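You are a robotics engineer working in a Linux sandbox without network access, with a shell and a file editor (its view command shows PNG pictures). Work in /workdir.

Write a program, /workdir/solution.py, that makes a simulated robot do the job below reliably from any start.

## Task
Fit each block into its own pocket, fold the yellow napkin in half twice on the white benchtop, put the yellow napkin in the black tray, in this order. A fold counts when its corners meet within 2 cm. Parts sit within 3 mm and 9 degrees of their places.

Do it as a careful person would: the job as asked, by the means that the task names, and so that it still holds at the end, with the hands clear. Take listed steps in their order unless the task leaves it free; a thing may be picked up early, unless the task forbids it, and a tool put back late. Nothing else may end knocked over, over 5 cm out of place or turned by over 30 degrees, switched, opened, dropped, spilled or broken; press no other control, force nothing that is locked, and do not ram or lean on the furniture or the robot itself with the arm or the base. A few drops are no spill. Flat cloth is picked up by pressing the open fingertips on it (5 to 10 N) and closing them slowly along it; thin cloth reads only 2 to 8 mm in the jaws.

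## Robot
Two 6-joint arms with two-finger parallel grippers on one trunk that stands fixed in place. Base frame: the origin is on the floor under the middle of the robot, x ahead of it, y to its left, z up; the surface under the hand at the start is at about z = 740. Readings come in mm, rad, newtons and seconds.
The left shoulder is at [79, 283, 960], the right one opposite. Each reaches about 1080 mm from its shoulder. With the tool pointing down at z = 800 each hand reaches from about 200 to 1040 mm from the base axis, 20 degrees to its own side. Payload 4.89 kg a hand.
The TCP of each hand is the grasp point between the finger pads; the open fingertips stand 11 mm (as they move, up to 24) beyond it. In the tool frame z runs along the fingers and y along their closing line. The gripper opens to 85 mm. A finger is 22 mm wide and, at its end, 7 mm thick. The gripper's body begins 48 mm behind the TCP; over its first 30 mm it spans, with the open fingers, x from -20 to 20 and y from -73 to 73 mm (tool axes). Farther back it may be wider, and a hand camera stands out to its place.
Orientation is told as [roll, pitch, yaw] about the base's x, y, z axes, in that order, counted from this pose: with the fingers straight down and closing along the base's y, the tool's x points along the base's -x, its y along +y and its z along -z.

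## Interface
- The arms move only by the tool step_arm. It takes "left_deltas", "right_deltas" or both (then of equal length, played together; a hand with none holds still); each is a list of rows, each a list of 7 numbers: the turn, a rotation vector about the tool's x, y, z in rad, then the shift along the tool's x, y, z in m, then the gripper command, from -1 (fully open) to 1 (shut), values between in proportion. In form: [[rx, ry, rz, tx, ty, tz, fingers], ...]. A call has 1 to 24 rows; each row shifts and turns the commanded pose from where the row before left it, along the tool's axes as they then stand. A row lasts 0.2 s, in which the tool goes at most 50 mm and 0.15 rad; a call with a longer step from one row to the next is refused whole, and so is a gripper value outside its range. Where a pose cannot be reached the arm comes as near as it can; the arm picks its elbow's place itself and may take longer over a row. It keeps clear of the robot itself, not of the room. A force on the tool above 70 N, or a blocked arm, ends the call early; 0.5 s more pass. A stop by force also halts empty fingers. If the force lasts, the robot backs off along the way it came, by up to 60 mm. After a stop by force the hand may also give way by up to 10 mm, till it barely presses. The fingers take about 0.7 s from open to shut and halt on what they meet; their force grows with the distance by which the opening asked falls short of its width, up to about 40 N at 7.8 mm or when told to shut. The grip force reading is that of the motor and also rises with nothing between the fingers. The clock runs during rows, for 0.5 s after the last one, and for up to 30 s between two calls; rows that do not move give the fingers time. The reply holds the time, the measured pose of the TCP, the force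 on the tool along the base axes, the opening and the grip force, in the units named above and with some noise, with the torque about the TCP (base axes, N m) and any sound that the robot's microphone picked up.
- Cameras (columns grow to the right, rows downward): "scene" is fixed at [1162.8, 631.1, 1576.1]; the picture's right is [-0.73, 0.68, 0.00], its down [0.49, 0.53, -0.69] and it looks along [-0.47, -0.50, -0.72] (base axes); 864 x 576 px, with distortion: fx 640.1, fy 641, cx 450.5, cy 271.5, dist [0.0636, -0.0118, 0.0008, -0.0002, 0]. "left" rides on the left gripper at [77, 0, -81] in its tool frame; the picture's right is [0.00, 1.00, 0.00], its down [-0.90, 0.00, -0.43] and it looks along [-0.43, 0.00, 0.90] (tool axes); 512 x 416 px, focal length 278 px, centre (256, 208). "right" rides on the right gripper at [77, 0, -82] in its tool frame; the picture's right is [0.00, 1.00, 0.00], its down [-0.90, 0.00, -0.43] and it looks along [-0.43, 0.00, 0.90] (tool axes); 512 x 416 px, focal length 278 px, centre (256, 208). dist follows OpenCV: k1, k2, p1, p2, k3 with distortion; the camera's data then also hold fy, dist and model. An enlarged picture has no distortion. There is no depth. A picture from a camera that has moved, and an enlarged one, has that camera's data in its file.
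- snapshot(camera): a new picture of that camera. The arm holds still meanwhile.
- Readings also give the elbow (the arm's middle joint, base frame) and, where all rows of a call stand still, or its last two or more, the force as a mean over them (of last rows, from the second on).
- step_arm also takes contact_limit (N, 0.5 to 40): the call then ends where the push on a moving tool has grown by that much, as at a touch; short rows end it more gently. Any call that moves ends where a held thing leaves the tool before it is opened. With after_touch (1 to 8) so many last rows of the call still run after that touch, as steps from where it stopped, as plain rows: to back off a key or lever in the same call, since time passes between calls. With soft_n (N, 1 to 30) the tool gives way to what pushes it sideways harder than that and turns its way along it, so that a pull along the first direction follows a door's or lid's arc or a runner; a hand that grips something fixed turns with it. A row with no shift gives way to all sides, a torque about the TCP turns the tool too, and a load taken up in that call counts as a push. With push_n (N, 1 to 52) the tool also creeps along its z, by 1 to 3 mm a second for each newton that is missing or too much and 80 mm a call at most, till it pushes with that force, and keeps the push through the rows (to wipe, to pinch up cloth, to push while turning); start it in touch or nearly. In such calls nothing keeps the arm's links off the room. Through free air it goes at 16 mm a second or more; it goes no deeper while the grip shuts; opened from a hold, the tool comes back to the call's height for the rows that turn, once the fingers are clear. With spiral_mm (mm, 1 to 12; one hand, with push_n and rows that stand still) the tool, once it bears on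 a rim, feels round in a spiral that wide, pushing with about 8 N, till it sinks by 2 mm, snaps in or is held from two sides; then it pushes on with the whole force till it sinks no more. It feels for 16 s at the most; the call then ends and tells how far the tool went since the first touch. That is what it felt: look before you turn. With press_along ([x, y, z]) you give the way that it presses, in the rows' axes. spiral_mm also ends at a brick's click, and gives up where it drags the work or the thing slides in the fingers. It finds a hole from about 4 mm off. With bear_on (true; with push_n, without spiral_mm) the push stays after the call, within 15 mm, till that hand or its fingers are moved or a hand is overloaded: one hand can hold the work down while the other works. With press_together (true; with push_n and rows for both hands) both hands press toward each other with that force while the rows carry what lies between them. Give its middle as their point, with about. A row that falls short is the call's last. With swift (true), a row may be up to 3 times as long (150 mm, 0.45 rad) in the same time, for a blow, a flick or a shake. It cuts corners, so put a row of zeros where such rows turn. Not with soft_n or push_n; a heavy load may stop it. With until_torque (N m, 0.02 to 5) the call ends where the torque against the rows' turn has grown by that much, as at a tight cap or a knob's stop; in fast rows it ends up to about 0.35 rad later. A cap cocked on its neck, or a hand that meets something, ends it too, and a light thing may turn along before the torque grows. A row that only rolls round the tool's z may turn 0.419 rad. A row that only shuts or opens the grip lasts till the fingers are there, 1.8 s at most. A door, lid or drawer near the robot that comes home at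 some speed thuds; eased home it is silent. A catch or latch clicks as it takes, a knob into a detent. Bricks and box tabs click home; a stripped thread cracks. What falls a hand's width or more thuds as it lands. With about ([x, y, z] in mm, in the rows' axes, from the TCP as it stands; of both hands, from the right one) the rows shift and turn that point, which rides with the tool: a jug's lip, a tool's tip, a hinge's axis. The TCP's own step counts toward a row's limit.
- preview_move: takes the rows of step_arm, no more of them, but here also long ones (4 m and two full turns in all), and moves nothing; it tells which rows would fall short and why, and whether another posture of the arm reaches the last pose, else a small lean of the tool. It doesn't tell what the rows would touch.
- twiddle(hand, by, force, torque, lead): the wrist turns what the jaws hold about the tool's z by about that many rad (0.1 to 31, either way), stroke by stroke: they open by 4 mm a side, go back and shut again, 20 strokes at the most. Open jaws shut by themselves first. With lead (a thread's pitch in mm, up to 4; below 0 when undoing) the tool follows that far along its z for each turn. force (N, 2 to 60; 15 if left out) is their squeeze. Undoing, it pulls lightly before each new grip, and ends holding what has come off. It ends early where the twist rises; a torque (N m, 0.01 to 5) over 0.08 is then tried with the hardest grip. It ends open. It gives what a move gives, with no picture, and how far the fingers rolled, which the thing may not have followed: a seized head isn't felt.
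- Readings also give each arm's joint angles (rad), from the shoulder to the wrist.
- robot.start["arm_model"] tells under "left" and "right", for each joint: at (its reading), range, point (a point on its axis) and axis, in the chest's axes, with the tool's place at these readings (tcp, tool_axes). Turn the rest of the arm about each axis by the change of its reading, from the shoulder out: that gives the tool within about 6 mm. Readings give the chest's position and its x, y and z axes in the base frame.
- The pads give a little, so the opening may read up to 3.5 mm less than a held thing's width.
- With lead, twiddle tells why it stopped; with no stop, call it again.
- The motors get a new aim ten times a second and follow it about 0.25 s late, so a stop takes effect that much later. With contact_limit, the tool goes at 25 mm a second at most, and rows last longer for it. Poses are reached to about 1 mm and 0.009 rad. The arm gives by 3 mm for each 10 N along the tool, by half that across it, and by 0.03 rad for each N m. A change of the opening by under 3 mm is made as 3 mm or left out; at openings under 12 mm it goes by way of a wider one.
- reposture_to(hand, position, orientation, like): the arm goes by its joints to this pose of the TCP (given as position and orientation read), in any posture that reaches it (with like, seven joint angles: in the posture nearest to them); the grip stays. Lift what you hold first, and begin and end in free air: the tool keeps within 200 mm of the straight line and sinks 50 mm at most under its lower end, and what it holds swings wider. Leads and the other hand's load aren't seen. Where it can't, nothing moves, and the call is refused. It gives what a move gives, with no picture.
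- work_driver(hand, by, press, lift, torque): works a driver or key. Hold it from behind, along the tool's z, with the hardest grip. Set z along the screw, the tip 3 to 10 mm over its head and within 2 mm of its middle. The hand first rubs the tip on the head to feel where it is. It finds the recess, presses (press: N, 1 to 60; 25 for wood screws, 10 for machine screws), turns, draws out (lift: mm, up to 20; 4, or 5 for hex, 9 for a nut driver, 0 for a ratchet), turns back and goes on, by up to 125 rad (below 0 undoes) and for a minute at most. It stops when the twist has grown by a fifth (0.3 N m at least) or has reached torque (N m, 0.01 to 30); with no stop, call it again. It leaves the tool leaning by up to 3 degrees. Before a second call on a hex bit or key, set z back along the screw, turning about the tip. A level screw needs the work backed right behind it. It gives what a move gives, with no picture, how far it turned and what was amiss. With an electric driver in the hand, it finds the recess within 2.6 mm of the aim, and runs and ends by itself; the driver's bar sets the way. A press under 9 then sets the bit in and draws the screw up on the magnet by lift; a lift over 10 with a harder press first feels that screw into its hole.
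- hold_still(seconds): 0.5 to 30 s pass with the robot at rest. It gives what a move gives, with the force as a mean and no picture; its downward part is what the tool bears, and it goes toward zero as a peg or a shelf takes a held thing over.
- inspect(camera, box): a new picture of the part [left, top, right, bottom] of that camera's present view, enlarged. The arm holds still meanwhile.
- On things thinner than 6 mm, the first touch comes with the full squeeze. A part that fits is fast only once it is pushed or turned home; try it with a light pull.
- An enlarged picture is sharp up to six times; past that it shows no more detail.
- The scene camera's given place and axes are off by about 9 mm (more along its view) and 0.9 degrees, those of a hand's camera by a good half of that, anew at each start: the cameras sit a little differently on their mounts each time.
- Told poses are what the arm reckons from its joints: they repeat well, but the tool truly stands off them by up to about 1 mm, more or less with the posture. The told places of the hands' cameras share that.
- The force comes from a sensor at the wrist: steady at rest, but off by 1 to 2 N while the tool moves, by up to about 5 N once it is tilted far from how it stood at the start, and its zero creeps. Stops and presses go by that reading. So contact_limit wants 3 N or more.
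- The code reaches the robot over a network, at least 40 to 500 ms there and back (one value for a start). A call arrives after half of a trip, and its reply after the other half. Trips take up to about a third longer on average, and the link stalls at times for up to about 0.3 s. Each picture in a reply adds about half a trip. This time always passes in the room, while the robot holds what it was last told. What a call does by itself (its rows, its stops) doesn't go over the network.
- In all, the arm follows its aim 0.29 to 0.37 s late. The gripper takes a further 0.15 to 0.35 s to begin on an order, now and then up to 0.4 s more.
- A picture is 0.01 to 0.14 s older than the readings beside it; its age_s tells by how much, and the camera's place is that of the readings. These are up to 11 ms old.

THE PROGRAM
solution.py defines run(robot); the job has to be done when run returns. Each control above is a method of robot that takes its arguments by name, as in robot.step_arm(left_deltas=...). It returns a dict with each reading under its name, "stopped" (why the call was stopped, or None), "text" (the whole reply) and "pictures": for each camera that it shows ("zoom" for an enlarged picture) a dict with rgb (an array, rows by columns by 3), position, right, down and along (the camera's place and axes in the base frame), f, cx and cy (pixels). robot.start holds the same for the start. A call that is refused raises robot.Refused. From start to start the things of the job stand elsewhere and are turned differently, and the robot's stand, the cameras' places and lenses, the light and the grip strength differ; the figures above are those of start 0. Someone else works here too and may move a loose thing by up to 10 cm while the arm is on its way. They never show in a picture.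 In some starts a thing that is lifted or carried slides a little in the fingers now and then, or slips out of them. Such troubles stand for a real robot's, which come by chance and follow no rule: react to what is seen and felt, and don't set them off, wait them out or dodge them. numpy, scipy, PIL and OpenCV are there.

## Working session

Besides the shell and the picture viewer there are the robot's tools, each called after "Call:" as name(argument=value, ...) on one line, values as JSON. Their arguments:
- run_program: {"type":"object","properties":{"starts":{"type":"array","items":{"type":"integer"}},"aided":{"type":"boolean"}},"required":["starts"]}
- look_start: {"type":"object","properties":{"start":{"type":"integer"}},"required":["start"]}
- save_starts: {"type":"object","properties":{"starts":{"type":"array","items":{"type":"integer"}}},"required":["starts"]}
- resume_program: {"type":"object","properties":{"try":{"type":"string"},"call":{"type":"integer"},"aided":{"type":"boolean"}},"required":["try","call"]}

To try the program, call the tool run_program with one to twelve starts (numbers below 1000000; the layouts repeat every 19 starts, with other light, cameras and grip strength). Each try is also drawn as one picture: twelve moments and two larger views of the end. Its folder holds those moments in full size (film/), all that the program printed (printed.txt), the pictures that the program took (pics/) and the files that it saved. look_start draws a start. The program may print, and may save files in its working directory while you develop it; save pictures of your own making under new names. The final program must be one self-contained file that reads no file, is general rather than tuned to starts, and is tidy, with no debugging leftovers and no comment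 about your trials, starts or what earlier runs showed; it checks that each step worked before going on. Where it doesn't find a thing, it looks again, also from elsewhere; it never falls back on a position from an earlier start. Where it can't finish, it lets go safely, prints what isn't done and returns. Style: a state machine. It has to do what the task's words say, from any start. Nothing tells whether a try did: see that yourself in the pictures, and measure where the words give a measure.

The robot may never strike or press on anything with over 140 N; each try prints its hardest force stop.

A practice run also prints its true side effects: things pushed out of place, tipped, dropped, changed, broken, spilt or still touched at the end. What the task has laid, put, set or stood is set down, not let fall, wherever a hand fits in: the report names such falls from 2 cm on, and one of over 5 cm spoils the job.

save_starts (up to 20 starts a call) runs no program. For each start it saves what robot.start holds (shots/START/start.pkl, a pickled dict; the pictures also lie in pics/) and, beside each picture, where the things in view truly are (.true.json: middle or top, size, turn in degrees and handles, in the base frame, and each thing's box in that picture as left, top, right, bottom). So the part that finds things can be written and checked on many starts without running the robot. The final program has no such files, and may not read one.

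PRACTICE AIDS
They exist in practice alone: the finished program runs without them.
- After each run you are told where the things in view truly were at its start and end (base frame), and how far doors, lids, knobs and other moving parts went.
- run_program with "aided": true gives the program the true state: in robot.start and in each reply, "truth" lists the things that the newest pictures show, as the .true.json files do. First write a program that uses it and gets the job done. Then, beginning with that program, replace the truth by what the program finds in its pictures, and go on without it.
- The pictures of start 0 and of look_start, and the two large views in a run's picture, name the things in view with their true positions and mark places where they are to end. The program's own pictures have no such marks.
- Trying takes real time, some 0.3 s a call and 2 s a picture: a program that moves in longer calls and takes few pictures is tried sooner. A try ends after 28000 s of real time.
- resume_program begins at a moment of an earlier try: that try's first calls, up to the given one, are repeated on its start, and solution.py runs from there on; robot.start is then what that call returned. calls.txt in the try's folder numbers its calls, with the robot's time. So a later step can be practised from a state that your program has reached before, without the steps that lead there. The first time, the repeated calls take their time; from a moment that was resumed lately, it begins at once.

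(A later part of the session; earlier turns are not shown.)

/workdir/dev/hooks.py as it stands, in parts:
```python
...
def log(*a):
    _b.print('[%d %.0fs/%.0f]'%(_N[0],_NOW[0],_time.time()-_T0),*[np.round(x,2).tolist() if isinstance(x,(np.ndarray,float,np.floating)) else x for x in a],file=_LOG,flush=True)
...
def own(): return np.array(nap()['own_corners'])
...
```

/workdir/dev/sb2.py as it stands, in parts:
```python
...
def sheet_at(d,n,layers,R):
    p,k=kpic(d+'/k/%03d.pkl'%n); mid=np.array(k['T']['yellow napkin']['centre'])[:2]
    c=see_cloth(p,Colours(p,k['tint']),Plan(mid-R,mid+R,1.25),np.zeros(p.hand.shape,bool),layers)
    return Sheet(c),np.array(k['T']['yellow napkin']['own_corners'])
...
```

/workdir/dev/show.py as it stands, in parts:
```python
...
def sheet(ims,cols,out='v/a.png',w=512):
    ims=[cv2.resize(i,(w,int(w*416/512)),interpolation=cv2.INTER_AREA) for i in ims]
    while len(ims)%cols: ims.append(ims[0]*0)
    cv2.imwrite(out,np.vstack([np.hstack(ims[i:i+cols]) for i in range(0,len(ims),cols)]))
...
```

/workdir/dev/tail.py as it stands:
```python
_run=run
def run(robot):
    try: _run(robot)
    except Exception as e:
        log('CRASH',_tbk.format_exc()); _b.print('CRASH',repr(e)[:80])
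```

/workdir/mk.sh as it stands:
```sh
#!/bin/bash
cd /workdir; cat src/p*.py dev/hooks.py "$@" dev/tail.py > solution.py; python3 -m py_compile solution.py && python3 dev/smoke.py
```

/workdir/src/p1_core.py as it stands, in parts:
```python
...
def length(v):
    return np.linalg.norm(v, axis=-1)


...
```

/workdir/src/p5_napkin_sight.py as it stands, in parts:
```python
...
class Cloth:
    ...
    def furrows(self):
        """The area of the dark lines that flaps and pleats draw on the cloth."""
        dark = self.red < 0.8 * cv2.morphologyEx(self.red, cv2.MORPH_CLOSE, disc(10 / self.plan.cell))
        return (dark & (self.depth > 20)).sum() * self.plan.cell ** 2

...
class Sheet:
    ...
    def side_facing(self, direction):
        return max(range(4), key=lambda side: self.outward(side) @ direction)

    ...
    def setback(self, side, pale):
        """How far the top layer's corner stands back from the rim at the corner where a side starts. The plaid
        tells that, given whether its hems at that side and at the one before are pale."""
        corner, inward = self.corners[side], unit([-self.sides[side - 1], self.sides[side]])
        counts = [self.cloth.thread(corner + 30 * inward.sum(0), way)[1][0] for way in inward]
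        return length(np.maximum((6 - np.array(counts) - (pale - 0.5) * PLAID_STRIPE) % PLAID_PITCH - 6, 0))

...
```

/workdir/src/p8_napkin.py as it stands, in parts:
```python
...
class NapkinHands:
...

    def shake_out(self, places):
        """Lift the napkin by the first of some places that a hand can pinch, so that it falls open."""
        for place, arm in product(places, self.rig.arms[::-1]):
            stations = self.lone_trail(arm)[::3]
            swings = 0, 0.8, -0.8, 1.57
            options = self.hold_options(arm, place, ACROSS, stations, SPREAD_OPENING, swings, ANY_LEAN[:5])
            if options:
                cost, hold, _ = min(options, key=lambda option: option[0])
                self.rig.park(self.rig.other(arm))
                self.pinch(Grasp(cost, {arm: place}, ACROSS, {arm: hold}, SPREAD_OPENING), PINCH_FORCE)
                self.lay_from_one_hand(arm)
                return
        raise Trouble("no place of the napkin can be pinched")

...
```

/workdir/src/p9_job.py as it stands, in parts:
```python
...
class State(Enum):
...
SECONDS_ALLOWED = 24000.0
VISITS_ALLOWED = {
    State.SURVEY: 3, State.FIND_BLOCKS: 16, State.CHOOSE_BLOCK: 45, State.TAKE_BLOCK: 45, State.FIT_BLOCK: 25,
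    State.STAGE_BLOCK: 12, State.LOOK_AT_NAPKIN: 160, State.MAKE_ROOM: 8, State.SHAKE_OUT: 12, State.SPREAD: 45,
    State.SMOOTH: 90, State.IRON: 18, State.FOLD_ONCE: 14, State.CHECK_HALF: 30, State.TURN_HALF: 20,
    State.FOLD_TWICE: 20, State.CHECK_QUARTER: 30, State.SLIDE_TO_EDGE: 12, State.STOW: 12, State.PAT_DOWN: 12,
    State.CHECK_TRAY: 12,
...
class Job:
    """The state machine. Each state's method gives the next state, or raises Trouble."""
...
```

```bash
cd /workdir && grep -E 'GRIP|PRINT|FOUND|HOLD|TRACK' runs/094_start146/log.txt | cut -c1-190; ls shots | tr '\n' ' '; grep -E 'GRIP|PRINT|FOUND' runs/091_start133/log.txt | head -24 | cut -c1-170
```

```text
[14 214s/157] FOUND 5 {'roun': 0.7, 'tria': 8.7, 'squa': 1.0, 'hexa': 1.0}
[14 214s/158] GRIP triangular STAGE w 42.0 cost 3.29 [-120.0, -0.0, -90.0]
[16 218s/161] TRACK triangular 0.55 ok true-last [-3.41, -7.57, -2.5] true-seen [-2.96, -7.42, -2.5]
[19 222s/163] TRACK triangular 0.3 ok true-last [-2.96, -7.42, -2.5] true-seen [-3.45, -7.56, -2.5]
[22 226s/167] HOLD triangular kept now-exp [0.0, 0.0, 0.0] [0.0, 0.0, 0.0] true-exp [-3.37, -6.36, -2.9] 90
[24 229s/170] HOLD triangular CHANGED now-exp [-1.55, 0.79, -1.61] [-1.0, -1.0, 0.0] true-exp [-6.7, -2.24, -7.5] 90
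[28 236s/177] GRIP triangular STAGE w 36.37 cost 15.87 [-30.0, 55.0, 0.0]
[30 241s/180] TRACK triangular 0.55 ok true-last [-6.16, -3.52, -2.5] true-seen [-6.9, -3.63, -2.5]
[33 244s/183] TRACK triangular 0.3 ok true-last [-6.9, -3.63, -2.5] true-seen [-6.88, -4.14, -2.5]
[36 249s/187] HOLD triangular kept now-exp [0.0, 0.0, 0.0] [0.0, 0.0, 0.0] true-exp [-7.36, -3.84, -1.83] 90
[38 253s/192] HOLD triangular kept now-exp [0.0, 0.0, 0.0] [0.0, 0.0, 0.0] true-exp [-10.47, 0.46, 0.83] 180
[42 260s/199] GRIP triangular pocket w 31.5 cost 2.96 [0.0, -0.0, 0.0]
[44 263s/201] TRACK triangular 0.55 ok true-last [-11.25, 0.09, 0.0] true-seen [-10.99, -0.36, 0.0]
[47 267s/204] TRACK triangular 0.3 ok true-last [-10.99, -0.36, 0.0] true-seen [-10.75, -0.72, 0.0]
[50 271s/208] HOLD triangular kept now-exp [0.0, 0.0, 0.0] [0.0, 0.0, 0.0] true-exp [-10.74, -1.42, -0.23] 180
[52 274s/212] HOLD triangular kept now-exp [0.0, 0.0, 0.0] [0.0, 0.0, 0.0] true-exp [-9.63, 3.82, -0.38] 180
[57 282s/219] GRIP hexagonal pocket w 31.18 cost 1.49 [60.0, -0.0, 0.0]
[59 285s/221] TRACK hexagonal 0.55 ok true-last [-0.15, -0.98, 0.0] true-seen [0.32, -0.98, 0.0]
[62 289s/225] TRACK hexagonal 0.3 ok true-last [0.32, -0.98, 0.0] true-seen [0.41, -1.24, 0.0]
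[65 292s/229] HOLD hexagonal kept now-exp [0.0, 0.0, 0.0] [0.0, 0.0, 0.0] true-exp [-0.69, -0.86, 0.1] 0
[67 295s/233] HOLD hexagonal kept now-exp [0.0, 0.0, 0.0] [0.0, 0.0, 0.0] true-exp [-0.51, -1.03, -0.0] 0
[72 304s/241] GRIP round pocket w 32.37 cost 0.59 [56.0, -0.0, 0.0]
[74 307s/245] TRACK round 0.55 ok true-last [-0.53, -0.45, 0.0] true-seen [-0.14, -0.74, 0.0]
[77 310s/249] TRACK round 0.3 ok true-last [-0.14, -0.74, 0.0] true-seen [-0.1, -0.83, 0.0]
[80 314s/255] HOLD round kept now-exp [0.0, 0.0, 0.0] [0.0, 0.0, 0.0] true-exp [-0.38, -0.52, -0.3] 0
[82 317s/258] HOLD round kept now-exp [0.0, 0.0, 0.0] [0.0, 0.0, 0.0] true-exp [-1.14, -1.02, 0.4] 0
[87 325s/268] GRIP square pocket w 28.0 cost 2.92 [0.0, -0.0, 0.0]
[89 328s/270] TRACK square 0.55 ok true-last [-0.87, -0.38, 0.0] true-seen [-0.96, -0.5, 0.0]
[92 332s/273] TRACK square 0.3 ok true-last [-0.96, -0.5, 0.0] true-seen [-1.01, -0.81, 0.0]
[95 336s/276] HOLD square CHANGED now-exp [-1.25, -0.25, 1.55] [1.0, -2.0, -0.0] true-exp [-0.79, -0.72, -0.0] 0
[97 338s/280] HOLD square kept now-exp [0.0, 0.0, 0.0] [0.0, 0.0, 0.0] true-exp [0.08, 0.04, -1.24] 2
[106 353s/294] FOUND 9 {}
[108 358s/297] PRINT Gave up at LOOK_AT_NAPKIN: the napkin is not in the tray, folded twice.
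0 1 10 109 11 111 12 13 133 136 14 146 15 16 17 18 2 3 4 5 6 7 8 9 [31 59s/61] FOUND 0 {'oblo': 0.9, 'roun': 0.7, 'oval': 1.3, 'half': 1.2, 'tria': 1.3, 'squa': 1.3, 'hexa': 1.7, 'pent': 1.2, 'trap': 1.2}
[31 59s/61] GRIP square pocket w 28.0 cost 10.72 [0.0, -10.0, 0.0]
[47 87s/87] GRIP triangular pocket w 31.5 cost 1.32 [-60.0, -0.0, 0.0]
[56 103s/102] PRINT FIT_BLOCK: the left hand ended 229 mm short (stopped in row 5 (left hand): the held thing left the tool; the commanded pose is now the measured one)
[64 117s/117] FOUND 1 {'oblo': 0.9, 'roun': 0.5, 'oval': 1.2, 'half': 1.1, 'tria': 7.2, 'hexa': 1.4, 'pent': 1.2, 'trap': 1.0}
[64 117s/118] GRIP triangular STAGE w 36.37 cost 23.96 [-30.0, 55.0, 0.0]
[71 133s/132] PRINT TAKE_BLOCK: the left hand ended 6 mm short (stopped in row 4 (left hand): the held thing left the tool; the commanded pose is now the measured one)
[79 150s/147] FOUND 1 {'oblo': 1.2, 'roun': 0.9, 'oval': 1.5, 'half': 1.5, 'tria': 7.2, 'hexa': 2.1, 'pent': 1.9, 'trap': 1.2}
[79 150s/148] GRIP triangular STAGE w 36.37 cost 23.83 [-30.0, 55.0, 0.0]
[86 166s/160] PRINT TAKE_BLOCK: the left hand ended 9 mm short (stopped in row 4 (left hand): the held thing left the tool; the commanded pose is now the measured one)
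[94 182s/174] FOUND 1 {'oblo': 1.0, 'roun': 0.7, 'oval': 1.3, 'half': 1.2, 'tria': 7.6, 'hexa': 1.6, 'pent': 1.6, 'trap': 1.4}
[94 182s/175] GRIP triangular STAGE w 36.37 cost 24.16 [-30.0, 55.0, 0.0]
[101 198s/188] PRINT TAKE_BLOCK: the left hand ended 7 mm short (stopped in row 4 (left hand): the held thing left the tool; the commanded pose is now the measured one)
[109 214s/207] FOUND 1 {'oblo': 1.2, 'roun': 0.8, 'oval': 1.5, 'half': 1.3, 'tria': 7.3, 'hexa': 1.6, 'pent': 1.5, 'trap': 1.4}
[109 214s/207] GRIP triangular STAGE w 36.37 cost 25.51 [-30.0, 55.0, 0.0]
[116 230s/223] PRINT TAKE_BLOCK: the left hand ended 10 mm short (stopped in row 4 (left hand): the held thing left the tool; the commanded pose is now the measured one)
[124 246s/240] FOUND 1 {'oblo': 1.2, 'roun': 0.9, 'oval': 1.6, 'half': 1.4, 'tria': 7.9, 'hexa': 1.9, 'pent': 1.5, 'trap': 1.5}
[124 246s/243] GRIP round pocket w 32.37 cost 1.01 [11.0, -0.0, 0.0]
[139 275s/279] GRIP pentagonal pocket w 32.56 cost 2.41 [0.0, -0.0, 0.0]
[154 305s/313] GRIP oblong pocket w 38.0 cost 2.85 [-90.0, -0.0, 0.0]
[169 333s/342] GRIP triangular STAGE w 36.37 cost 25.08 [-30.0, 55.0, 0.0]
[176 346s/353] PRINT TAKE_BLOCK: the left hand ended 6 mm short (stopped in row 4 (left hand): the held thing left the tool; the commanded pose is now the measured one)
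[184 362s/367] FOUND 4 {'oval': 1.6, 'half': 1.5, 'tria': 7.4, 'hexa': 1.6, 'trap': 1.0}
[184 362s/368] GRIP triangular STAGE w 36.37 cost 29.61 [-30.0, 55.0, 0.0]
```

```bash
cd /workdir && cat > dev/b1.py <<'EOF'
LIMIT=3400; SECONDS_ALLOWED=3950.0
def _aided(): return 'yellow napkin' in _TRUTH
def _mx():
    if not _aided(): return -1
    O=own(); return length(O[:,None]-O).max()
def _half():
    if not _aided(): return -1
    O=own(); return min(max(length(O[0]-O[1]),length(O[2]-O[3])),max(length(O[0]-O[3]),length(O[1]-O[2])))
def _sb(j):
    try: return 'fur %.0f setback %.0f'%(j.sheet.cloth.furrows(),j.sheet.setback(j.sheet.side_facing(j.hems_way),j.pale_on_top))
    except Exception as e: return repr(e)
_c1,_c2,_c3=Job.check_half,Job.check_quarter,Job.check_tray
def c1(self):
    r=_c1(self); log('CHECK half',r.name,'%.0f'%_half()); return r
def c2(self):
    r=_c2(self); log('CHECK quarter',r.name,'%.0f'%_mx(),_sb(self)); return r
def c3(self):
    r=_c3(self); log('CHECK tray',r.name,'%.0f'%_mx(),_sb(self))
    if _aided() and r is State.FIND_BLOCKS and _time.time()-_T0<LIMIT-1100:
        log('AGAIN'); self.stowed=False; return State.SHAKE_OUT
    return r
Job.check_half,Job.check_quarter,Job.check_tray=c1,c2,c3
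def _lim(name):
    f=getattr(Job,name)
    def g(self):
        if _aided() and _time.time()-_T0>LIMIT: log('TIME'); VISITS_ALLOWED[State.LOOK_AT_NAPKIN]=0; return State.LOOK_AT_NAPKIN
        return f(self)
    setattr(Job,name,g)
_lim('spread'); _lim('shake_out')
EOF
./mk.sh dev/b1.py | tail -3; python3 -m pyflakes <(cat src/p*.py) 2>&1 | head; cp -r src /tmp/src_ctx15b
```

```text
smoke ok
python3.13: No module named pyflakes
```

Call:
run_program(starts=[152,153,154,155,157,158,160,161,163,165,166,170], aided=true)

```text
start 152: the program ran to its end; ended at 1992 s after 859 calls; force stops 1, the hardest at 70 N; side effects: none; picture: runs/095_start152/film.png
truly, at the start (base frame, mm): block board middle [870.0, 206.0, 750.0], turned -166.0 degrees; square block middle [629.0, 130.0, 761.0], turned -89.0 degrees; round block middle [719.0, 278.0, 761.0], turned -158.0 degrees; hexagonal block middle [887.0, 413.0, 761.0], turned 33.0 degrees; triangular block middle [674.0, 456.0, 761.0], turned -155.0 degrees; oblong block middle [701.0, 374.0, 761.0], turned 34.0 degrees; half-round block middle [745.0, 428.0, 761.0], turned -150.0 degrees; pentagonal block middle [680.0, 546.0, 761.0], turned 10.0 degrees; oval block middle [622.0, 239.0, 761.0], turned -18.0 degrees; trapezoid block middle [799.0, 361.0, 761.0], turned -156.0 degrees; yellow napkin middle [798.0, -49.0, 760.0], its own corners [[791.0, 41.0, 741.0], [737.0, -65.0, 741.0], [842.0, -188.0, 741.0], [879.0, 5.0, 741.0]], 28% lying open; white benchtop top [925.0, 0.0, 740.0], turned -90.0 degrees; kit tray top [770.0, -335.0, 744.0], turned -90.0 degrees; black tray middle [770.0, -335.0, 755.0], turned -90.0 degrees
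truly, at the end (base frame, mm): block board middle [870.0, 206.0, 750.0], turned -167.0 degrees; square block middle [937.0, 165.0, 768.0], turned -77.0 degrees; round block middle [882.0, 152.0, 768.0], turned -155.0 degrees; hexagonal block middle [828.0, 139.0, 768.0], turned 13.0 degrees; triangular block middle [925.0, 215.0, 768.0], turned -167.0 degrees; oblong block middle [869.0, 206.0, 768.0], turned 13.0 degrees; half-round block middle [816.0, 193.0, 768.0], turned -167.0 degrees; pentagonal block middle [911.0, 275.0, 768.0], turned -23.0 degrees; oval block middle [856.0, 261.0, 768.0], turned 14.0 degrees; trapezoid block middle [802.0, 248.0, 768.0], turned -167.0 degrees; yellow napkin middle [748.0, -69.0, 743.0], its own corners [[622.0, -217.0, 761.0], [899.0, -233.0, 741.0], [876.0, 87.0, 741.0], [610.0, 87.0, 741.0]], 78% lying open; white benchtop top [925.0, 0.0, 740.0], turned -90.0 degrees; kit tray top [776.0, -375.0, 744.0], turned -92.0 degrees

start 153: the program ran to its end; ended at 90 s after 48 calls; force stops 0; side effects: none; picture: runs/095_start153/film.png
truly, at the start (base frame, mm): block board middle [864.0, 245.0, 750.0], turned 150.0 degrees; square block middle [513.0, 512.0, 761.0], turned -123.0 degrees; round block middle [768.0, 477.0, 761.0], turned 74.0 degrees; hexagonal block middle [724.0, 398.0, 761.0], turned -35.0 degrees; triangular block middle [542.0, 155.0, 761.0], turned -19.0 degrees; oblong block middle [615.0, 276.0, 761.0], turned -135.0 degrees; half-round block middle [545.0, 348.0, 761.0], turned 119.0 degrees; pentagonal block middle [482.0, -8.0, 761.0], turned 23.0 degrees; oval block middle [661.0, 328.0, 761.0], turned -12.0 degrees; trapezoid block middle [610.0, 212.0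, 761.0], turned 25.0 degrees; yellow napkin middle [746.0, -53.0, 762.0], its own corners [[690.0, 20.0, 741.0], [682.0, -73.0, 741.0], [812.0, -150.0, 744.0], [762.0, 49.0, 743.0]], 26% lying open; white benchtop top [775.0, -50.0, 740.0], turned -90.0 degrees; kit tray top [620.0, -385.0, 744.0], turned -90.0 degrees; black tray middle [620.0, -385.0, 755.0], turned -90.0 degrees
truly, at the end (base frame, mm): block board middle [864.0, 245.0, 750.0], turned 150.0 degrees; square block middle [513.0, 512.0, 761.0], turned -123.0 degrees; round block middle [768.0, 477.0, 761.0], turned 74.0 degrees; hexagonal block middle [724.0, 398.0, 761.0], turned -35.0 degrees; triangular block middle [542.0, 155.0, 761.0], turned -19.0 degrees; oblong block middle [615.0, 276.0, 761.0], turned -135.0 degrees; half-round block middle [545.0, 348.0, 761.0], turned 119.0 degrees; pentagonal block middle [482.0, -8.0, 761.0], turned 23.0 degrees; oval block middle [661.0, 328.0, 761.0], turned -12.0 degrees; trapezoid block middle [610.0, 212.0, 761.0], turned 25.0 degrees; yellow napkin middle [746.0, -53.0, 762.0], its own corners [[690.0, 20.0, 741.0], [682.0, -73.0, 741.0], [812.0, -150.0, 744.0], [762.0, 49.0, 743.0]], 26% lying open; white benchtop top [775.0, -50.0, 740.0], turned -90.0 degrees; kit tray top [620.0, -385.0, 744.0], turned -90.0 degrees; black tray middle [620.0, -385.0, 755.0], turned -90.0 degrees

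start 154: the program ran to its end; ended at 1992 s after 933 calls; force stops 0; side effects: none; picture: runs/095_start154/film.png
truly, at the start (base frame, mm): block board middle [846.0, 208.0, 750.0], turned -165.0 degrees; square block middle [832.0, 399.0, 761.0], turned -2.0 degrees; round block middle [560.0, 447.0, 761.0], turned -152.0 degrees; hexagonal block middle [549.0, 139.0, 761.0], turned 85.0 degrees; triangular block middle [677.0, 345.0, 761.0], turned 4.0 degrees; oblong block middle [626.0, 516.0, 761.0], turned -125.0 degrees; half-round block middle [588.0, 379.0, 761.0], turned -125.0 degrees; pentagonal block middle [608.0, 211.0, 761.0], turned 103.0 degrees; oval block middle [513.0, 362.0, 761.0], turned 78.0 degrees; trapezoid block middle [698.0, 189.0, 761.0], turned -170.0 degrees; yellow napkin middle [688.0, -66.0, 768.0], its own corners [[660.0, 22.0, 741.0], [641.0, -83.0, 741.0], [758.0, -187.0, 741.0], [752.0, 15.0, 741.0]], 28% lying open; white benchtop top [825.0, 0.0, 740.0], turned -90.0 degrees; kit tray top [670.0, -335.0, 744.0], turned -90.0 degrees; black tray middle [670.0, -335.0, 755.0], turned -90.0 degrees
truly, at the end (base frame, mm): block board middle [847.0, 211.0, 750.0], turned -165.0 degrees; square block middle [916.0, 171.0, 768.0], turned 15.0 degrees; round block middle [862.0, 157.0, 768.0], turned -146.0 degrees; hexagonal block middle [808.0, 142.0, 768.0], turned 75.0 degrees; triangular block middle [905.0, 230.0, 768.0], turned -45.0 degrees; oblong block middle [846.0, 211.0, 768.0], turned -165.0 degrees; half-round block middle [793.0, 196.0, 768.0], turned -165.0 degrees; pentagonal block middle [886.0, 279.0, 768.0], turned 123.0 degrees; oval block middle [832.0, 266.0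, 768.0], turned -165.0 degrees; trapezoid block middle [778.0, 251.0, 768.0], turned -165.0 degrees; yellow napkin middle [673.0, -73.0, 742.0], its own corners [[514.0, 93.0, 741.0], [815.0, 92.0, 741.0], [839.0, -239.0, 741.0], [507.0, -234.0, 741.0]], 94% lying open; white benchtop top [825.0, 0.0, 740.0], turned -90.0 degrees; kit tray top [671.0, -376.0, 744.0], turned -90.0 degrees

start 155: the program ran to its end; ended at 1850 s after 871 calls; force stops 0; side effects: none; picture: runs/095_start155/film.png
truly, at the start (base frame, mm): block board middle [728.0, 160.0, 750.0], turned 175.0 degrees; square block middle [740.0, 415.0, 761.0], turned 175.0 degrees; round block middle [557.0, 255.0, 761.0], turned 80.0 degrees; hexagonal block middle [770.0, -46.0, 761.0], turned -119.0 degrees; triangular block middle [692.0, 20.0, 761.0], turned 94.0 degrees; oblong block middle [703.0, 314.0, 761.0], turned 21.0 degrees; half-round block middle [518.0, 179.0, 761.0], turned 49.0 degrees; pentagonal block middle [827.0, 317.0, 761.0], turned -179.0 degrees; oval block middle [568.0, -62.0, 761.0], turned 104.0 degrees; trapezoid block middle [765.0, 296.0, 761.0], turned 71.0 degrees; yellow napkin middle [768.0, -153.0, 761.0], its own corners [[741.0, -73.0, 741.0], [708.0, -156.0, 741.0], [823.0, -318.0, 741.0], [816.0, -55.0, 741.0]], 32% lying open; white benchtop top [825.0, -150.0, 740.0], turned -90.0 degrees; kit tray top [670.0, -485.0, 744.0], turned -90.0 degrees; black tray middle [670.0, -485.0, 755.0], turned -90.0 degrees
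truly, at the end (base frame, mm): block board middle [725.0, 168.0, 750.0], turned 173.0 degrees; square block middle [775.0, 106.0, 768.0], turned 173.0 degrees; round block middle [719.0, 113.0, 768.0], turned 85.0 degrees; hexagonal block middle [663.0, 119.0, 768.0], turned -127.0 degrees; triangular block middle [777.0, 164.0, 768.0], turned 53.0 degrees; oblong block middle [724.0, 169.0, 768.0], turned -7.0 degrees; half-round block middle [670.0, 174.0, 768.0], turned 173.0 degrees; pentagonal block middle [788.0, 215.0, 768.0], turned 173.0 degrees; oval block middle [732.0, 224.0, 768.0], turned 173.0 degrees; trapezoid block middle [675.0, 231.0, 768.0], turned 174.0 degrees; yellow napkin middle [656.0, -482.0, 749.0], its own corners [[574.0, -408.0, 746.0], [575.0, -415.0, 754.0], [574.0, -415.0, 745.0], [571.0, -414.0, 746.0]], 24% lying open; white benchtop top [825.0, -150.0, 740.0], turned -90.0 degrees; kit tray top [670.0, -485.0, 744.0], turned -90.0 degrees; black tray middle [670.0, -485.0, 755.0], turned -90.0 degrees

start 157: the program ran to its end; ended at 1783 s after 763 calls; force stops 0; side effects: none; picture: runs/095_start157/film.png
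truly, at the start (base frame, mm): block board middle [712.0, 170.0, 750.0], turned 179.0 degrees; square block middle [273.0, 109.0, 761.0], turned 13.0 degrees; round block middle [459.0, 83.0, 761.0], turned 120.0 degrees; hexagonal block middle [398.0, 334.0, 761.0], turned 124.0 degrees; triangular block middle [338.0, 54.0, 761.0], turned -58.0 degrees; oblong block middle [328.0, -7.0, 761.0], turned -22.0 degrees; half-round block middle [262.0, 196.0, 761.0], turned 167.0 degrees; pentagonal block middle [383.0, 488.0, 761.0], turned -90.0 degrees; oval block middle [334.0, 259.0, 761.0], turned 21.0 degrees; trapezoid block middle [329.0, 120.0, 761.0], turned 78.0 degrees; yellow napkin middle [517.0, -167.0, 762.0], its own corners [[509.0, -72.0, 741.0], [464.0, -155.0, 741.0], [586.0, -299.0, 741.0], [590.0, -95.0, 742.0]], 28% lying open; white benchtop top [575.0, -100.0, 740.0], turned -90.0 degrees; kit tray top [420.0, -435.0, 744.0], turned -90.0 degrees; black tray middle [420.0, -435.0, 755.0], turned -90.0 degrees
truly, at the end (base frame, mm): block board middle [712.0, 170.0, 750.0], turned 179.0 degrees; square block middle [767.0, 113.0, 768.0], turned -1.0 degrees; round block middle [711.0, 114.0, 768.0], turned 122.0 degrees; hexagonal block middle [656.0, 115.0, 768.0], turned 119.0 degrees; triangular block middle [772.0, 172.0, 768.0], turned -61.0 degrees; oblong block middle [712.0, 170.0, 768.0], turned -1.0 degrees; half-round block middle [656.0, 169.0, 768.0], turned 180.0 degrees; pentagonal block middle [770.0, 225.0, 768.0], turned -108.0 degrees; oval block middle [712.0, 226.0, 768.0], turned -1.0 degrees; trapezoid block middle [657.0, 227.0, 768.0], turned 180.0 degrees; yellow napkin middle [461.0, -7.0, 749.0], its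 own corners [[470.0, -96.0, 743.0], [443.0, -137.0, 771.0], [273.0, 68.0, 748.0], [484.0, 117.0, 741.0]], 52% lying open; white benchtop top [575.0, -100.0, 740.0], turned -90.0 degrees; kit tray top [420.0, -435.0, 744.0], turned -90.0 degrees; black tray middle [420.0, -435.0, 755.0], turned -90.0 degrees

start 158: the program ran to its end; ended at 1868 s after 853 calls; force stops 1, the hardest at 70 N; side effects: none; picture: runs/095_start158/film.png
truly, at the start (base frame, mm): block board middle [874.0, 238.0, 750.0], turned 153.0 degrees; square block middle [681.0, 95.0, 761.0], turned 101.0 degrees; round block middle [576.0, 314.0, 761.0], turned 54.0 degrees; hexagonal block middle [744.0, 427.0, 761.0], turned -94.0 degrees; triangular block middle [811.0, 394.0, 761.0], turned -6.0 degrees; oblong block middle [616.0, 377.0, 761.0], turned 123.0 degrees; half-round block middle [722.0, 285.0, 761.0], turned -67.0 degrees; pentagonal block middle [639.0, 222.0, 761.0], turned -4.0 degrees; oval block middle [712.0, 522.0, 761.0], turned 63.0 degrees; trapezoid block middle [808.0, 469.0, 761.0], turned 45.0 degrees; yellow napkin middle [824.0, -35.0, 763.0], its own corners [[783.0, 43.0, 741.0], [757.0, -54.0, 740.0], [914.0, -124.0, 741.0], [880.0, 50.0, 741.0]], 25% lying open; white benchtop top [875.0, 0.0, 740.0], turned -90.0 degrees; kit tray top [720.0, -335.0, 744.0], turned -90.0 degrees; black tray middle [720.0, -335.0, 755.0], turned -90.0 degrees
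truly, at the end (base frame, mm): block board middle [874.0, 238.0, 750.0], turned 153.0 degrees; square block middle [899.0, 163.0, 768.0], turned 63.0 degrees; round block middle [849.0, 188.0, 768.0], turned 55.0 degrees; hexagonal block middle [799.0, 214.0, 768.0], turned -87.0 degrees; triangular block middle [921.0, 217.0, 768.0], turned 33.0 degrees; oblong block middle [875.0, 238.0, 768.0], turned 153.0 degrees; half-round block middle [824.0, 263.0, 768.0], turned 153.0 degrees; pentagonal block middle [949.0, 264.0, 768.0], turned 9.0 degrees; oval block middle [900.0, 288.0, 768.0], turned -26.0 degrees; trapezoid block middle [850.0, 314.0, 768.0], turned 153.0 degrees; yellow napkin middle [637.0, -52.0, 742.0], its own corners [[566.0, -224.0, 741.0], [564.0, -216.0, 745.0], [562.0, 114.0, 742.0], [551.0, 110.0, 741.0]], 50% lying open; white benchtop top [875.0, 0.0, 740.0], turned -90.0 degrees; kit tray top [720.0, -358.0, 744.0], turned -90.0 degrees

start 160: the program ran to its end; ended at 1473 s after 693 calls; force stops 0; side effects: none; picture: runs/095_start160/film.png
truly, at the start (base frame, mm): block board middle [607.0, 133.0, 750.0], turned -93.0 degrees; square block middle [393.0, 206.0, 761.0], turned -105.0 degrees; round block middle [374.0, 33.0, 761.0], turned 29.0 degrees; hexagonal block middle [463.0, 261.0, 761.0], turned 90.0 degrees; triangular block middle [399.0, 97.0, 761.0], turned -51.0 degrees; oblong block middle [467.0, 102.0, 761.0], turned 22.0 degrees; half-round block middle [504.0, -14.0, 761.0], turned -50.0 degrees; pentagonal block middle [306.0, 191.0, 761.0], turned -150.0 degrees; oval block middle [499.0, 345.0, 761.0], turned 52.0 degrees; trapezoid block middle [554.0, 402.0, 761.0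], turned 91.0 degrees; yellow napkin middle [544.0, -230.0, 761.0], its own corners [[520.0, -143.0, 740.0], [470.0, -244.0, 741.0], [606.0, -360.0, 741.0], [575.0, -145.0, 741.0]], 28% lying open; white benchtop top [625.0, -150.0, 740.0], turned -90.0 degrees; kit tray top [470.0, -485.0, 744.0], turned -90.0 degrees; black tray middle [470.0, -485.0, 755.0], turned -90.0 degrees
truly, at the end (base frame, mm): block board middle [603.0, 138.0, 750.0], turned -92.0 degrees; square block middle [662.0, 192.0, 768.0], turned -92.0 degrees; round block middle [660.0, 136.0, 768.0], turned 25.0 degrees; hexagonal block middle [658.0, 80.0, 768.0], turned 88.0 degrees; triangular block middle [611.0, 194.0, 768.0], turned -92.0 degrees; oblong block middle [604.0, 138.0, 768.0], turned 88.0 degrees; half-round block middle [603.0, 82.0, 768.0], turned -92.0 degrees; pentagonal block middle [551.0, 195.0, 768.0], turned -163.0 degrees; oval block middle [548.0, 140.0, 768.0], turned 88.0 degrees; trapezoid block middle [545.0, 85.0, 768.0], turned -92.0 degrees; yellow napkin middle [519.0, -166.0, 747.0], its own corners [[570.0, -25.0, 760.0], [457.0, -219.0, 750.0], [492.0, -366.0, 775.0], [370.0, -92.0, 752.0]], 53% lying open; white benchtop top [625.0, -150.0, 740.0], turned -90.0 degrees; kit tray top [470.0, -486.0, 744.0], turned -90.0 degrees; black tray middle [470.0, -486.0, 755.0], turned -90.0 degrees

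start 161: the program ran to its end; ended at 2203 s after 1006 calls; force stops 0; side effects: none; picture: runs/095_start161/film.png
truly, at the start (base frame, mm): block board middle [846.0, 225.0, 750.0], turned -21.0 degrees; square block middle [539.0, 433.0, 761.0], turned -114.0 degrees; round block middle [610.0, 184.0, 761.0], turned 160.0 degrees; hexagonal block middle [622.0, 402.0, 761.0], turned -14.0 degrees; triangular block middle [693.0, 355.0, 761.0], turned 116.0 degrees; oblong block middle [694.0, 273.0, 761.0], turned -49.0 degrees; half-round block middle [514.0, 122.0, 761.0], turned 32.0 degrees; pentagonal block middle [682.0, 520.0, 761.0], turned 101.0 degrees; oval block middle [550.0, 299.0, 761.0], turned 32.0 degrees; trapezoid block middle [519.0, 526.0, 761.0], turned 99.0 degrees; yellow napkin middle [705.0, -23.0, 762.0], its own corners [[711.0, 70.0, 741.0], [635.0, -2.0, 741.0], [736.0, -167.0, 741.0], [796.0, 21.0, 741.0]], 34% lying open; white benchtop top [775.0, 0.0, 740.0], turned -90.0 degrees; kit tray top [620.0, -335.0, 744.0], turned -90.0 degrees; black tray middle [620.0, -335.0, 755.0], turned -90.0 degrees
truly, at the end (base frame, mm): block board middle [846.0, 225.0, 750.0], turned -21.0 degrees; square block middle [813.0, 297.0, 768.0], turned -110.0 degrees; round block middle [866.0, 278.0, 768.0], turned 159.0 degrees; hexagonal block middle [918.0, 258.0, 768.0], turned -21.0 degrees; triangular block middle [788.0, 244.0, 768.0], turned 100.0 degrees; oblong block middle [847.0, 226.0, 768.0], turned -20.0 degrees; half-round block middle [900.0, 206.0, 768.0], turned -20.0 degrees; pentagonal block middle [773.0, 191.0, 768.0], turned 123.0 degrees; oval block middle [827.0, 172.0, 768.0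], turned -21.0 degrees; trapezoid block middle [879.0, 153.0, 768.0], turned -21.0 degrees; yellow napkin middle [613.0, -331.0, 752.0], its own corners [[542.0, -248.0, 746.0], [538.0, -252.0, 745.0], [569.0, -258.0, 745.0], [539.0, -256.0, 757.0]], 23% lying open; white benchtop top [775.0, 0.0, 740.0], turned -90.0 degrees; kit tray top [620.0, -335.0, 744.0], turned -90.0 degrees; black tray middle [620.0, -335.0, 755.0], turned -90.0 degrees

start 163: the program ran to its end; ended at 1945 s after 919 calls; force stops 0; side effects: none; picture: runs/095_start163/film.png
truly, at the start (base frame, mm): block board middle [1011.0, 255.0, 750.0], turned -12.0 degrees; square block middle [775.0, 447.0, 761.0], turned -3.0 degrees; round block middle [647.0, 406.0, 761.0], turned 53.0 degrees; hexagonal block middle [851.0, 119.0, 761.0], turned 133.0 degrees; triangular block middle [704.0, 307.0, 761.0], turned 25.0 degrees; oblong block middle [728.0, 103.0, 761.0], turned 106.0 degrees; half-round block middle [887.0, 493.0, 761.0], turned -172.0 degrees; pentagonal block middle [953.0, 530.0, 761.0], turned 119.0 degrees; oval block middle [736.0, 213.0, 761.0], turned -4.0 degrees; trapezoid block middle [720.0, 558.0, 761.0], turned 100.0 degrees; yellow napkin middle [821.0, -66.0, 760.0], its own corners [[768.0, 3.0, 741.0], [772.0, -103.0, 741.0], [882.0, -180.0, 741.0], [850.0, 36.0, 741.0]], 26% lying open; white benchtop top [925.0, 0.0, 740.0], turned -90.0 degrees; kit tray top [770.0, -335.0, 744.0], turned -90.0 degrees; black tray middle [770.0, -335.0, 755.0], turned -90.0 degrees
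truly, at the end (base frame, mm): block board middle [1011.0, 255.0, 750.0], turned -12.0 degrees; square block middle [968.0, 322.0, 768.0], turned -12.0 degrees; round block middle [1023.0, 309.0, 768.0], turned 50.0 degrees; hexagonal block middle [1077.0, 299.0, 768.0], turned 48.0 degrees; triangular block middle [957.0, 272.0, 768.0], turned -12.0 degrees; oblong block middle [1011.0, 255.0, 768.0], turned 168.0 degrees; half-round block middle [1065.0, 244.0, 768.0], turned -12.0 degrees; pentagonal block middle [943.0, 211.0, 768.0], turned 131.0 degrees; oval block middle [1000.0, 200.0, 768.0], turned -11.0 degrees; trapezoid block middle [1053.0, 188.0, 768.0], turned -12.0 degrees; yellow napkin middle [765.0, -333.0, 752.0], its own corners [[686.0, -259.0, 748.0], [703.0, -266.0, 745.0], [691.0, -252.0, 745.0], [692.0, -253.0, 746.0]], 23% lying open; white benchtop top [925.0, 0.0, 740.0], turned -90.0 degrees; kit tray top [770.0, -335.0, 744.0], turned -90.0 degrees

start 165: the program ran to its end; ended at 1700 s after 841 calls; force stops 1, the hardest at 70 N; side effects: none; picture: runs/095_start165/film.png
truly, at the start (base frame, mm): block board middle [714.0, 231.0, 750.0], turned 63.0 degrees; square block middle [428.0, 175.0, 761.0], turned 120.0 degrees; round block middle [495.0, 193.0, 761.0], turned 71.0 degrees; hexagonal block middle [515.0, 343.0, 761.0], turned -43.0 degrees; triangular block middle [568.0, 551.0, 761.0], turned 123.0 degrees; oblong block middle [461.0, 64.0, 761.0], turned -141.0 degrees; half-round block middle [735.0, 468.0, 761.0], turned -95.0 degrees; pentagonal block middle [760.0, 406.0, 761.0], turned -66.0 degrees; oval block middle [544.0, 406.0, 761.0], turned -179.0 degrees; trapezoid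 block middle [498.0, 131.0, 761.0], turned 22.0 degrees; yellow napkin middle [577.0, -39.0, 759.0], its own corners [[571.0, 53.0, 741.0], [516.0, -38.0, 741.0], [626.0, -182.0, 741.0], [634.0, 47.0, 741.0]], 29% lying open; white benchtop top [725.0, 0.0, 740.0], turned -90.0 degrees; kit tray top [570.0, -335.0, 744.0], turned -90.0 degrees; black tray middle [570.0, -335.0, 755.0], turned -90.0 degrees
truly, at the end (base frame, mm): block board middle [714.0, 231.0, 750.0], turned 63.0 degrees; square block middle [639.0, 206.0, 768.0], turned 153.0 degrees; round block middle [664.0, 256.0, 768.0], turned 62.0 degrees; hexagonal block middle [689.0, 307.0, 768.0], turned -56.0 degrees; triangular block middle [689.0, 176.0, 768.0], turned -177.0 degrees; oblong block middle [714.0, 231.0, 768.0], turned -117.0 degrees; half-round block middle [739.0, 281.0, 768.0], turned 63.0 degrees; pentagonal block middle [741.0, 156.0, 768.0], turned -80.0 degrees; oval block middle [764.0, 206.0, 768.0], turned -117.0 degrees; trapezoid block middle [790.0, 256.0, 768.0], turned 63.0 degrees; yellow napkin middle [414.0, -58.0, 739.0], its own corners [[361.0, 18.0, 709.0], [348.0, 10.0, 714.0], [358.0, 21.0, 711.0], [359.0, 19.0, 710.0]], 25% lying open; white benchtop top [725.0, 0.0, 740.0], turned -90.0 degrees; kit tray top [570.0, -333.0, 744.0], turned -89.0 degrees; black tray middle [570.0, -333.0, 755.0], turned -89.0 degrees

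start 166: the program ran to its end; ended at 542 s after 285 calls; force stops 0; side effects: none; picture: runs/095_start166/film.png
truly, at the start (base frame, mm): block board middle [858.0, 168.0, 750.0], turned -88.0 degrees; square block middle [1018.0, 222.0, 761.0], turned -111.0 degrees; round block middle [876.0, -22.0, 761.0], turned -63.0 degrees; hexagonal block middle [824.0, 342.0, 761.0], turned -179.0 degrees; triangular block middle [659.0, 202.0, 761.0], turned -172.0 degrees; oblong block middle [656.0, 345.0, 761.0], turned 115.0 degrees; half-round block middle [795.0, 38.0, 761.0], turned -142.0 degrees; pentagonal block middle [711.0, 292.0, 761.0], turned 144.0 degrees; oval block middle [664.0, 74.0, 761.0], turned -101.0 degrees; trapezoid block middle [720.0, -53.0, 761.0], turned 161.0 degrees; yellow napkin middle [835.0, -177.0, 761.0], its own corners [[791.0, -96.0, 741.0], [775.0, -188.0, 741.0], [946.0, -256.0, 741.0], [842.0, -91.0, 741.0]], 30% lying open; white benchtop top [925.0, -150.0, 740.0], turned -90.0 degrees; kit tray top [770.0, -485.0, 744.0], turned -90.0 degrees; black tray middle [770.0, -485.0, 755.0], turned -90.0 degrees
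truly, at the end (base frame, mm): block board middle [858.0, 168.0, 750.0], turned -88.0 degrees; square block middle [913.0, 226.0, 768.0], turned -88.0 degrees; round block middle [914.0, 169.0, 768.0], turned -53.0 degrees; hexagonal block middle [916.0, 113.0, 768.0], turned -148.0 degrees; triangular block middle [854.0, 219.0, 768.0], turned 152.0 degrees; oblong block middle [858.0, 168.0, 768.0], turned 92.0 degrees; half-round block middle [795.0, 38.0, 761.0], turned -142.0 degrees; pentagonal block middle [799.0, 221.0, 768.0], turned 127.0 degrees; oval block middle [802.0, 165.0, 768.0], turned -88.0 degrees; trapezoid block middle [804.0, 110.0, 768.0], turned -88.0 degrees; yellow napkin middle [835.0, -177.0, 761.0], its own corners [[791.0, -96.0, 741.0], [775.0, -188.0, 741.0], [946.0, -256.0, 741.0], [842.0, -91.0, 741.0]], 30% lying open; white benchtop top [925.0, -150.0, 740.0], turned -90.0 degrees; kit tray top [770.0, -485.0, 744.0], turned -90.0 degrees

start 170: the program ran to its end; ended at 2108 s after 956 calls; force stops 0; side effects: none; picture: runs/095_start170/film.png
truly, at the start (base frame, mm): block board middle [813.0, 282.0, 750.0], turned -45.0 degrees; square block middle [586.0, 479.0, 761.0], turned -133.0 degrees; round block middle [665.0, 469.0, 761.0], turned 106.0 degrees; hexagonal block middle [623.0, 58.0, 761.0], turned -32.0 degrees; triangular block middle [536.0, 263.0, 761.0], turned -118.0 degrees; oblong block middle [664.0, 263.0, 761.0], turned 93.0 degrees; half-round block middle [665.0, 179.0, 761.0], turned -87.0 degrees; pentagonal block middle [866.0, 51.0, 761.0], turned 38.0 degrees; oval block middle [538.0, 14.0, 761.0], turned -71.0 degrees; trapezoid block middle [529.0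, 413.0, 761.0], turned 5.0 degrees; yellow napkin middle [741.0, -171.0, 762.0], its own corners [[708.0, -99.0, 741.0], [670.0, -184.0, 741.0], [769.0, -288.0, 741.0], [782.0, -109.0, 741.0]], 26% lying open; white benchtop top [825.0, -100.0, 740.0], turned -90.0 degrees; kit tray top [670.0, -435.0, 744.0], turned -90.0 degrees; black tray middle [670.0, -435.0, 755.0], turned -90.0 degrees
truly, at the end (base frame, mm): block board middle [811.0, 284.0, 750.0], turned -45.0 degrees; square block middle [810.0, 364.0, 768.0], turned -135.0 degrees; round block middle [851.0, 324.0, 768.0], turned 94.0 degrees; hexagonal block middle [890.0, 284.0, 768.0], turned -45.0 degrees; triangular block middle [773.0, 318.0, 768.0], turned -165.0 degrees; oblong block middle [811.0, 284.0, 768.0], turned 136.0 degrees; half-round block middle [851.0, 246.0, 768.0], turned -45.0 degrees; pentagonal block middle [731.0, 285.0, 768.0], turned 27.0 degrees; oval block middle [772.0, 244.0, 768.0], turned -45.0 degrees; trapezoid block middle [811.0, 205.0, 768.0], turned -45.0 degrees; yellow napkin middle [699.0, -26.0, 745.0], its own corners [[776.0, 46.0, 741.0], [780.0, 48.0, 744.0], [785.0, 46.0, 743.0], [778.0, 47.0, 742.0]], 25% lying open; white benchtop top [825.0, -100.0, 740.0], turned -90.0 degrees; kit tray top [670.0, -435.0, 744.0], turned -90.0 degrees; black tray middle [670.0, -435.0, 755.0], turned -90.0 degrees
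```

```bash
cd /workdir; for s in 152 153 154 155 157 158 160 161 163 165 166 170; do echo "== $s"; grep -E 'PRINT|CHECK|CRASH|AGAIN|TIME|FACES|MISMATCH' runs/095_start$s/log.txt | cut -c1-130 | awk '{k=$0; sub(/^\[[^]]*\] /,"",k); if(k!=p)print; p=k}' | head -36; done
```

```text
== 152
[445 928s/1404] MISMATCH 4.4
[446 928s/1405] CHECK half TURN_HALF 14
[466 986s/1535] FACES right 1.9 pitch 0.85 [568.0, -38.0]
[476 1010s/1591] CHECK quarter SLIDE_TO_EDGE 9 fur 2 setback 4
[498 1076s/1680] FACES right 3.0 pitch 0.86 [568.0, -27.0]
[523 1140s/1811] CHECK tray FIND_BLOCKS 7 fur 16 setback 8
[523 1140s/1811] AGAIN
[684 1546s/2432] MISMATCH 6.0
[685 1546s/2433] CHECK half TURN_HALF 14
[705 1603s/2507] FACES right 10.7 pitch 0.85 [568.0, -28.0]
[706 1603s/2508] PRINT FOLD_TWICE: the jaws read 10.7 mm on the folded napkin's edge
[857 1984s/3408] TIME
[859 1992s/3413] PRINT Gave up at LOOK_AT_NAPKIN: the napkin is not in the tray, folded twice.
== 153
[16 29s/31] PRINT SURVEY: the board was not made out in enough views
[48 90s/92] PRINT Gave up at SURVEY: the oblong block is not in its pocket; the round block is not in its pocket; the oval block i
== 154
[512 1034s/1884] MISMATCH 8.7
[513 1034s/1885] CHECK half TURN_HALF 11
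[533 1086s/1959] FACES right 2.1 pitch 0.85 [468.0, -34.0]
[543 1109s/2020] CHECK quarter SHAKE_OUT 12 fur 42 setback 0
[737 1552s/2861] MISMATCH 25.6
[738 1552s/2862] CHECK half SPREAD 15
[802 1709s/3219] PRINT SPREAD: the left hand ended 1 mm short (stopped in row 7 (left hand): the held thing left the tool; the com
[931 1985s/3616] TIME
[933 1992s/3621] PRINT Gave up at LOOK_AT_NAPKIN: the napkin is not in the tray, folded twice.
== 155
[520 1034s/1743] MISMATCH 6.7
[521 1034s/1744] CHECK half TURN_HALF 14
[541 1088s/1817] FACES right 2.1 pitch 0.85 [468.0, -80.0]
[551 1111s/1874] CHECK quarter SLIDE_TO_EDGE 14 fur 0 setback 7
[572 1162s/1950] FACES right 2.8 pitch 0.85 [468.0, -32.0]
[600 1222s/2081] CHECK tray FIND_BLOCKS 122 fur 0 setback 10
[600 1222s/2081] AGAIN
[784 1651s/2861] MISMATCH 6.3
[785 1651s/2862] CHECK half TURN_HALF 10
[807 1704s/2932] FACES right 2.1 pitch 0.85 [468.0, -43.0]
[817 1727s/2982] CHECK quarter SLIDE_TO_EDGE 13 fur 0 setback 8
[836 1776s/3065] FACES right 4.4 pitch 0.85 [468.0, -36.0]
[864 1837s/3212] CHECK tray FIND_BLOCKS 11 fur 0 setback 9
[871 1850s/3221] PRINT Done.
== 157
[306 683s/1266] PRINT SPREAD: the left hand ended 2 mm short (stopped in row 18 (right hand): the held thing left the tool; the co
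[482 1113s/2045] MISMATCH 2.1
[483 1113s/2046] CHECK half TURN_HALF 6
[565 1257s/2284] FACES right 2.0 pitch 0.85 [641.0, -749.0]
[576 1282s/2348] CHECK quarter SLIDE_TO_EDGE 12 fur 0 setback 8
[616 1382s/2468] FACES right 3.1 pitch 0.85 [619.0, -749.0]
[639 1434s/2571] CHECK tray SHAKE_OUT 234 fur 52 setback 11
[761 1775s/3417] TIME
[763 1782s/3421] PRINT Gave up at LOOK_AT_NAPKIN: the napkin is not in the tray, folded twice.
== 158
[407 794s/1248] MISMATCH 1.3
[408 794s/1249] CHECK half TURN_HALF 4
[428 850s/1343] FACES right 2.1 pitch 0.85 [520.0, -8.0]
[438 874s/1419] CHECK quarter SHAKE_OUT 18 fur 292 setback 5
[490 1015s/1791] PRINT SPREAD: the left hand ended 163 mm short (stopped in row 5 (left hand): the held thing left the tool; the c
[850 1861s/3441] MISMATCH 13.7
[851 1861s/3442] CHECK half SPREAD 12
[851 1861s/3442] TIME
[853 1868s/3446] PRINT Gave up at LOOK_AT_NAPKIN: the napkin is not in the tray, folded twice.
== 160
[691 1467s/3481] TIME
[693 1473s/3484] PRINT Gave up at LOOK_AT_NAPKIN: the napkin is not in the tray, folded twice.
== 161
[144 244s/289] PRINT TAKE_BLOCK: the left hand ended 0 mm short (stopped in row 5 (left hand): the held thing left the tool; the c
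[274 513s/811] PRINT SPREAD: the left hand ended 178 mm short (stopped in row 4 (right hand): the held thing left the tool; the co
[445 892s/1406] MISMATCH 5.4
[446 892s/1408] CHECK half TURN_HALF 11
[478 953s/1503] FACES right 2.1 pitch 0.75 [420.0, 15.0]
[488 976s/1607] CHECK quarter SLIDE_TO_EDGE 14 fur 5 setback 3
[521 1035s/1684] FACES right 3.2 pitch 0.75 [420.0, 18.0]
[548 1098s/1807] CHECK tray SHAKE_OUT 176 fur 0 setback 28
[688 1504s/2667] PRINT SPREAD: the left hand ended 191 mm short (stopped in row 4 (left hand): the held thing left the tool; the c
[705 1546s/2752] PRINT SPREAD: the left hand ended 183 mm short (stopped in row 4 (left hand): the held thing left the tool; the c
[897 1982s/3509] MISMATCH 4.6
[898 1982s/3510] CHECK half TURN_HALF 11
[930 2043s/3612] FACES right 2.1 pitch 0.76 [420.0, 9.0]
[940 2066s/3672] CHECK quarter SLIDE_TO_EDGE 19 fur 5 setback 7
[973 2124s/3749] FACES right 2.9 pitch 0.75 [420.0, 13.0]
[1000 2187s/3896] CHECK tray FIND_BLOCKS 32 fur 0 setback 10
[1006 2202s/3907] PRINT Done.
== 163
[387 742s/1314] PRINT SPREAD: the left hand ended 176 mm short (stopped in row 4 (right hand): the held thing left the tool; the c
[579 1160s/1949] MISMATCH 6.5
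[580 1160s/1950] CHECK half TURN_HALF 9
[600 1213s/2029] FACES right 2.2 pitch 0.85 [568.0, 29.0]
[610 1236s/2092] CHECK quarter SLIDE_TO_EDGE 10 fur 0 setback 7
[629 1285s/2165] FACES right 10.8 pitch 0.85 [568.0, 41.0]
[630 1285s/2166] PRINT STOW: the jaws read 10.8 mm on the folded napkin's edge
[838 1746s/3052] MISMATCH 2.8
[839 1746s/3054] CHECK half TURN_HALF 8
[859 1800s/3149] FACES right 2.2 pitch 0.85 [568.0, 25.0]
[869 1823s/3203] CHECK quarter SLIDE_TO_EDGE 12 fur 0 setback 4
[888 1873s/3275] FACES right 3.6 pitch 0.85 [568.0, 31.0]
[913 1932s/3396] CHECK tray FIND_BLOCKS 19 fur 0 setback 9
[919 1945s/3409] PRINT Done.
== 165
[755 1556s/3236] MISMATCH 3.7
[756 1556s/3237] CHECK half TURN_HALF 4
[790 1610s/3331] FACES right 2.0 pitch 0.76 [368.0, -21.0]
[800 1631s/3379] CHECK quarter SLIDE_TO_EDGE 11 fur 11 setback 6
[836 1690s/3473] FACES right 11.2 pitch 0.75 [368.0, -11.0]
[837 1690s/3474] PRINT STOW: the jaws read 11.2 mm on the folded napkin's edge
[839 1694s/3487] TIME
[841 1700s/3492] PRINT Gave up at LOOK_AT_NAPKIN: the napkin is not in the tray, folded twice.
== 166
[86 152s/160] PRINT FIT_BLOCK: the left hand ended 2 mm short (stopped in row 3 (left hand): the held thing left the tool; the com
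[171 308s/351] PRINT CHOOSE_BLOCK: no block can be gripped
[285 542s/596] PRINT Gave up at FIND_BLOCKS: the half-round block is not in its pocket; the napkin is not in the tray, folded twic
== 170
[366 721s/1180] MISMATCH 3.1
[367 721s/1181] CHECK half TURN_HALF 10
[387 775s/1259] FACES right 2.0 pitch 0.85 [468.0, 11.0]
[397 798s/1320] CHECK quarter SLIDE_TO_EDGE 9 fur 0 setback 0
[416 849s/1407] FACES right 3.9 pitch 0.85 [468.0, 21.0]
[444 911s/1576] CHECK tray SHAKE_OUT 13 fur 0 setback 4
[500 1044s/1923] PRINT SPREAD: the left hand ended 188 mm short (stopped in row 4 (right hand): the held thing left the tool; the 
[652 1384s/2498] MISMATCH 8.8
[653 1384s/2499] CHECK half TURN_HALF 8
[673 1438s/2577] FACES right 2.5 pitch 0.85 [468.0, 10.0]
[683 1461s/2643] CHECK quarter SLIDE_TO_EDGE 16 fur 0 setback 4
[702 1512s/2737] FACES right 14.0 pitch 0.85 [468.0, 15.0]
[703 1512s/2738] PRINT STOW: the jaws read 14.0 mm on the folded napkin's edge
[712 1538s/2818] PRINT SHAKE_OUT: the right hand ended 331 mm short (stopped in row 18 (right hand): the held thing left the tool;
[923 2024s/3741] MISMATCH 6.8
[924 2024s/3742] CHECK half TURN_HALF 8
[944 2077s/3815] FACES right 2.0 pitch 0.85 [468.0, 12.0]
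[954 2100s/3871] CHECK quarter SHAKE_OUT 9 fur 0 setback 3
[954 2100s/3871] TIME
[956 2108s/3876] PRINT Gave up at LOOK_AT_NAPKIN: the napkin is not in the tray, folded twice.
```

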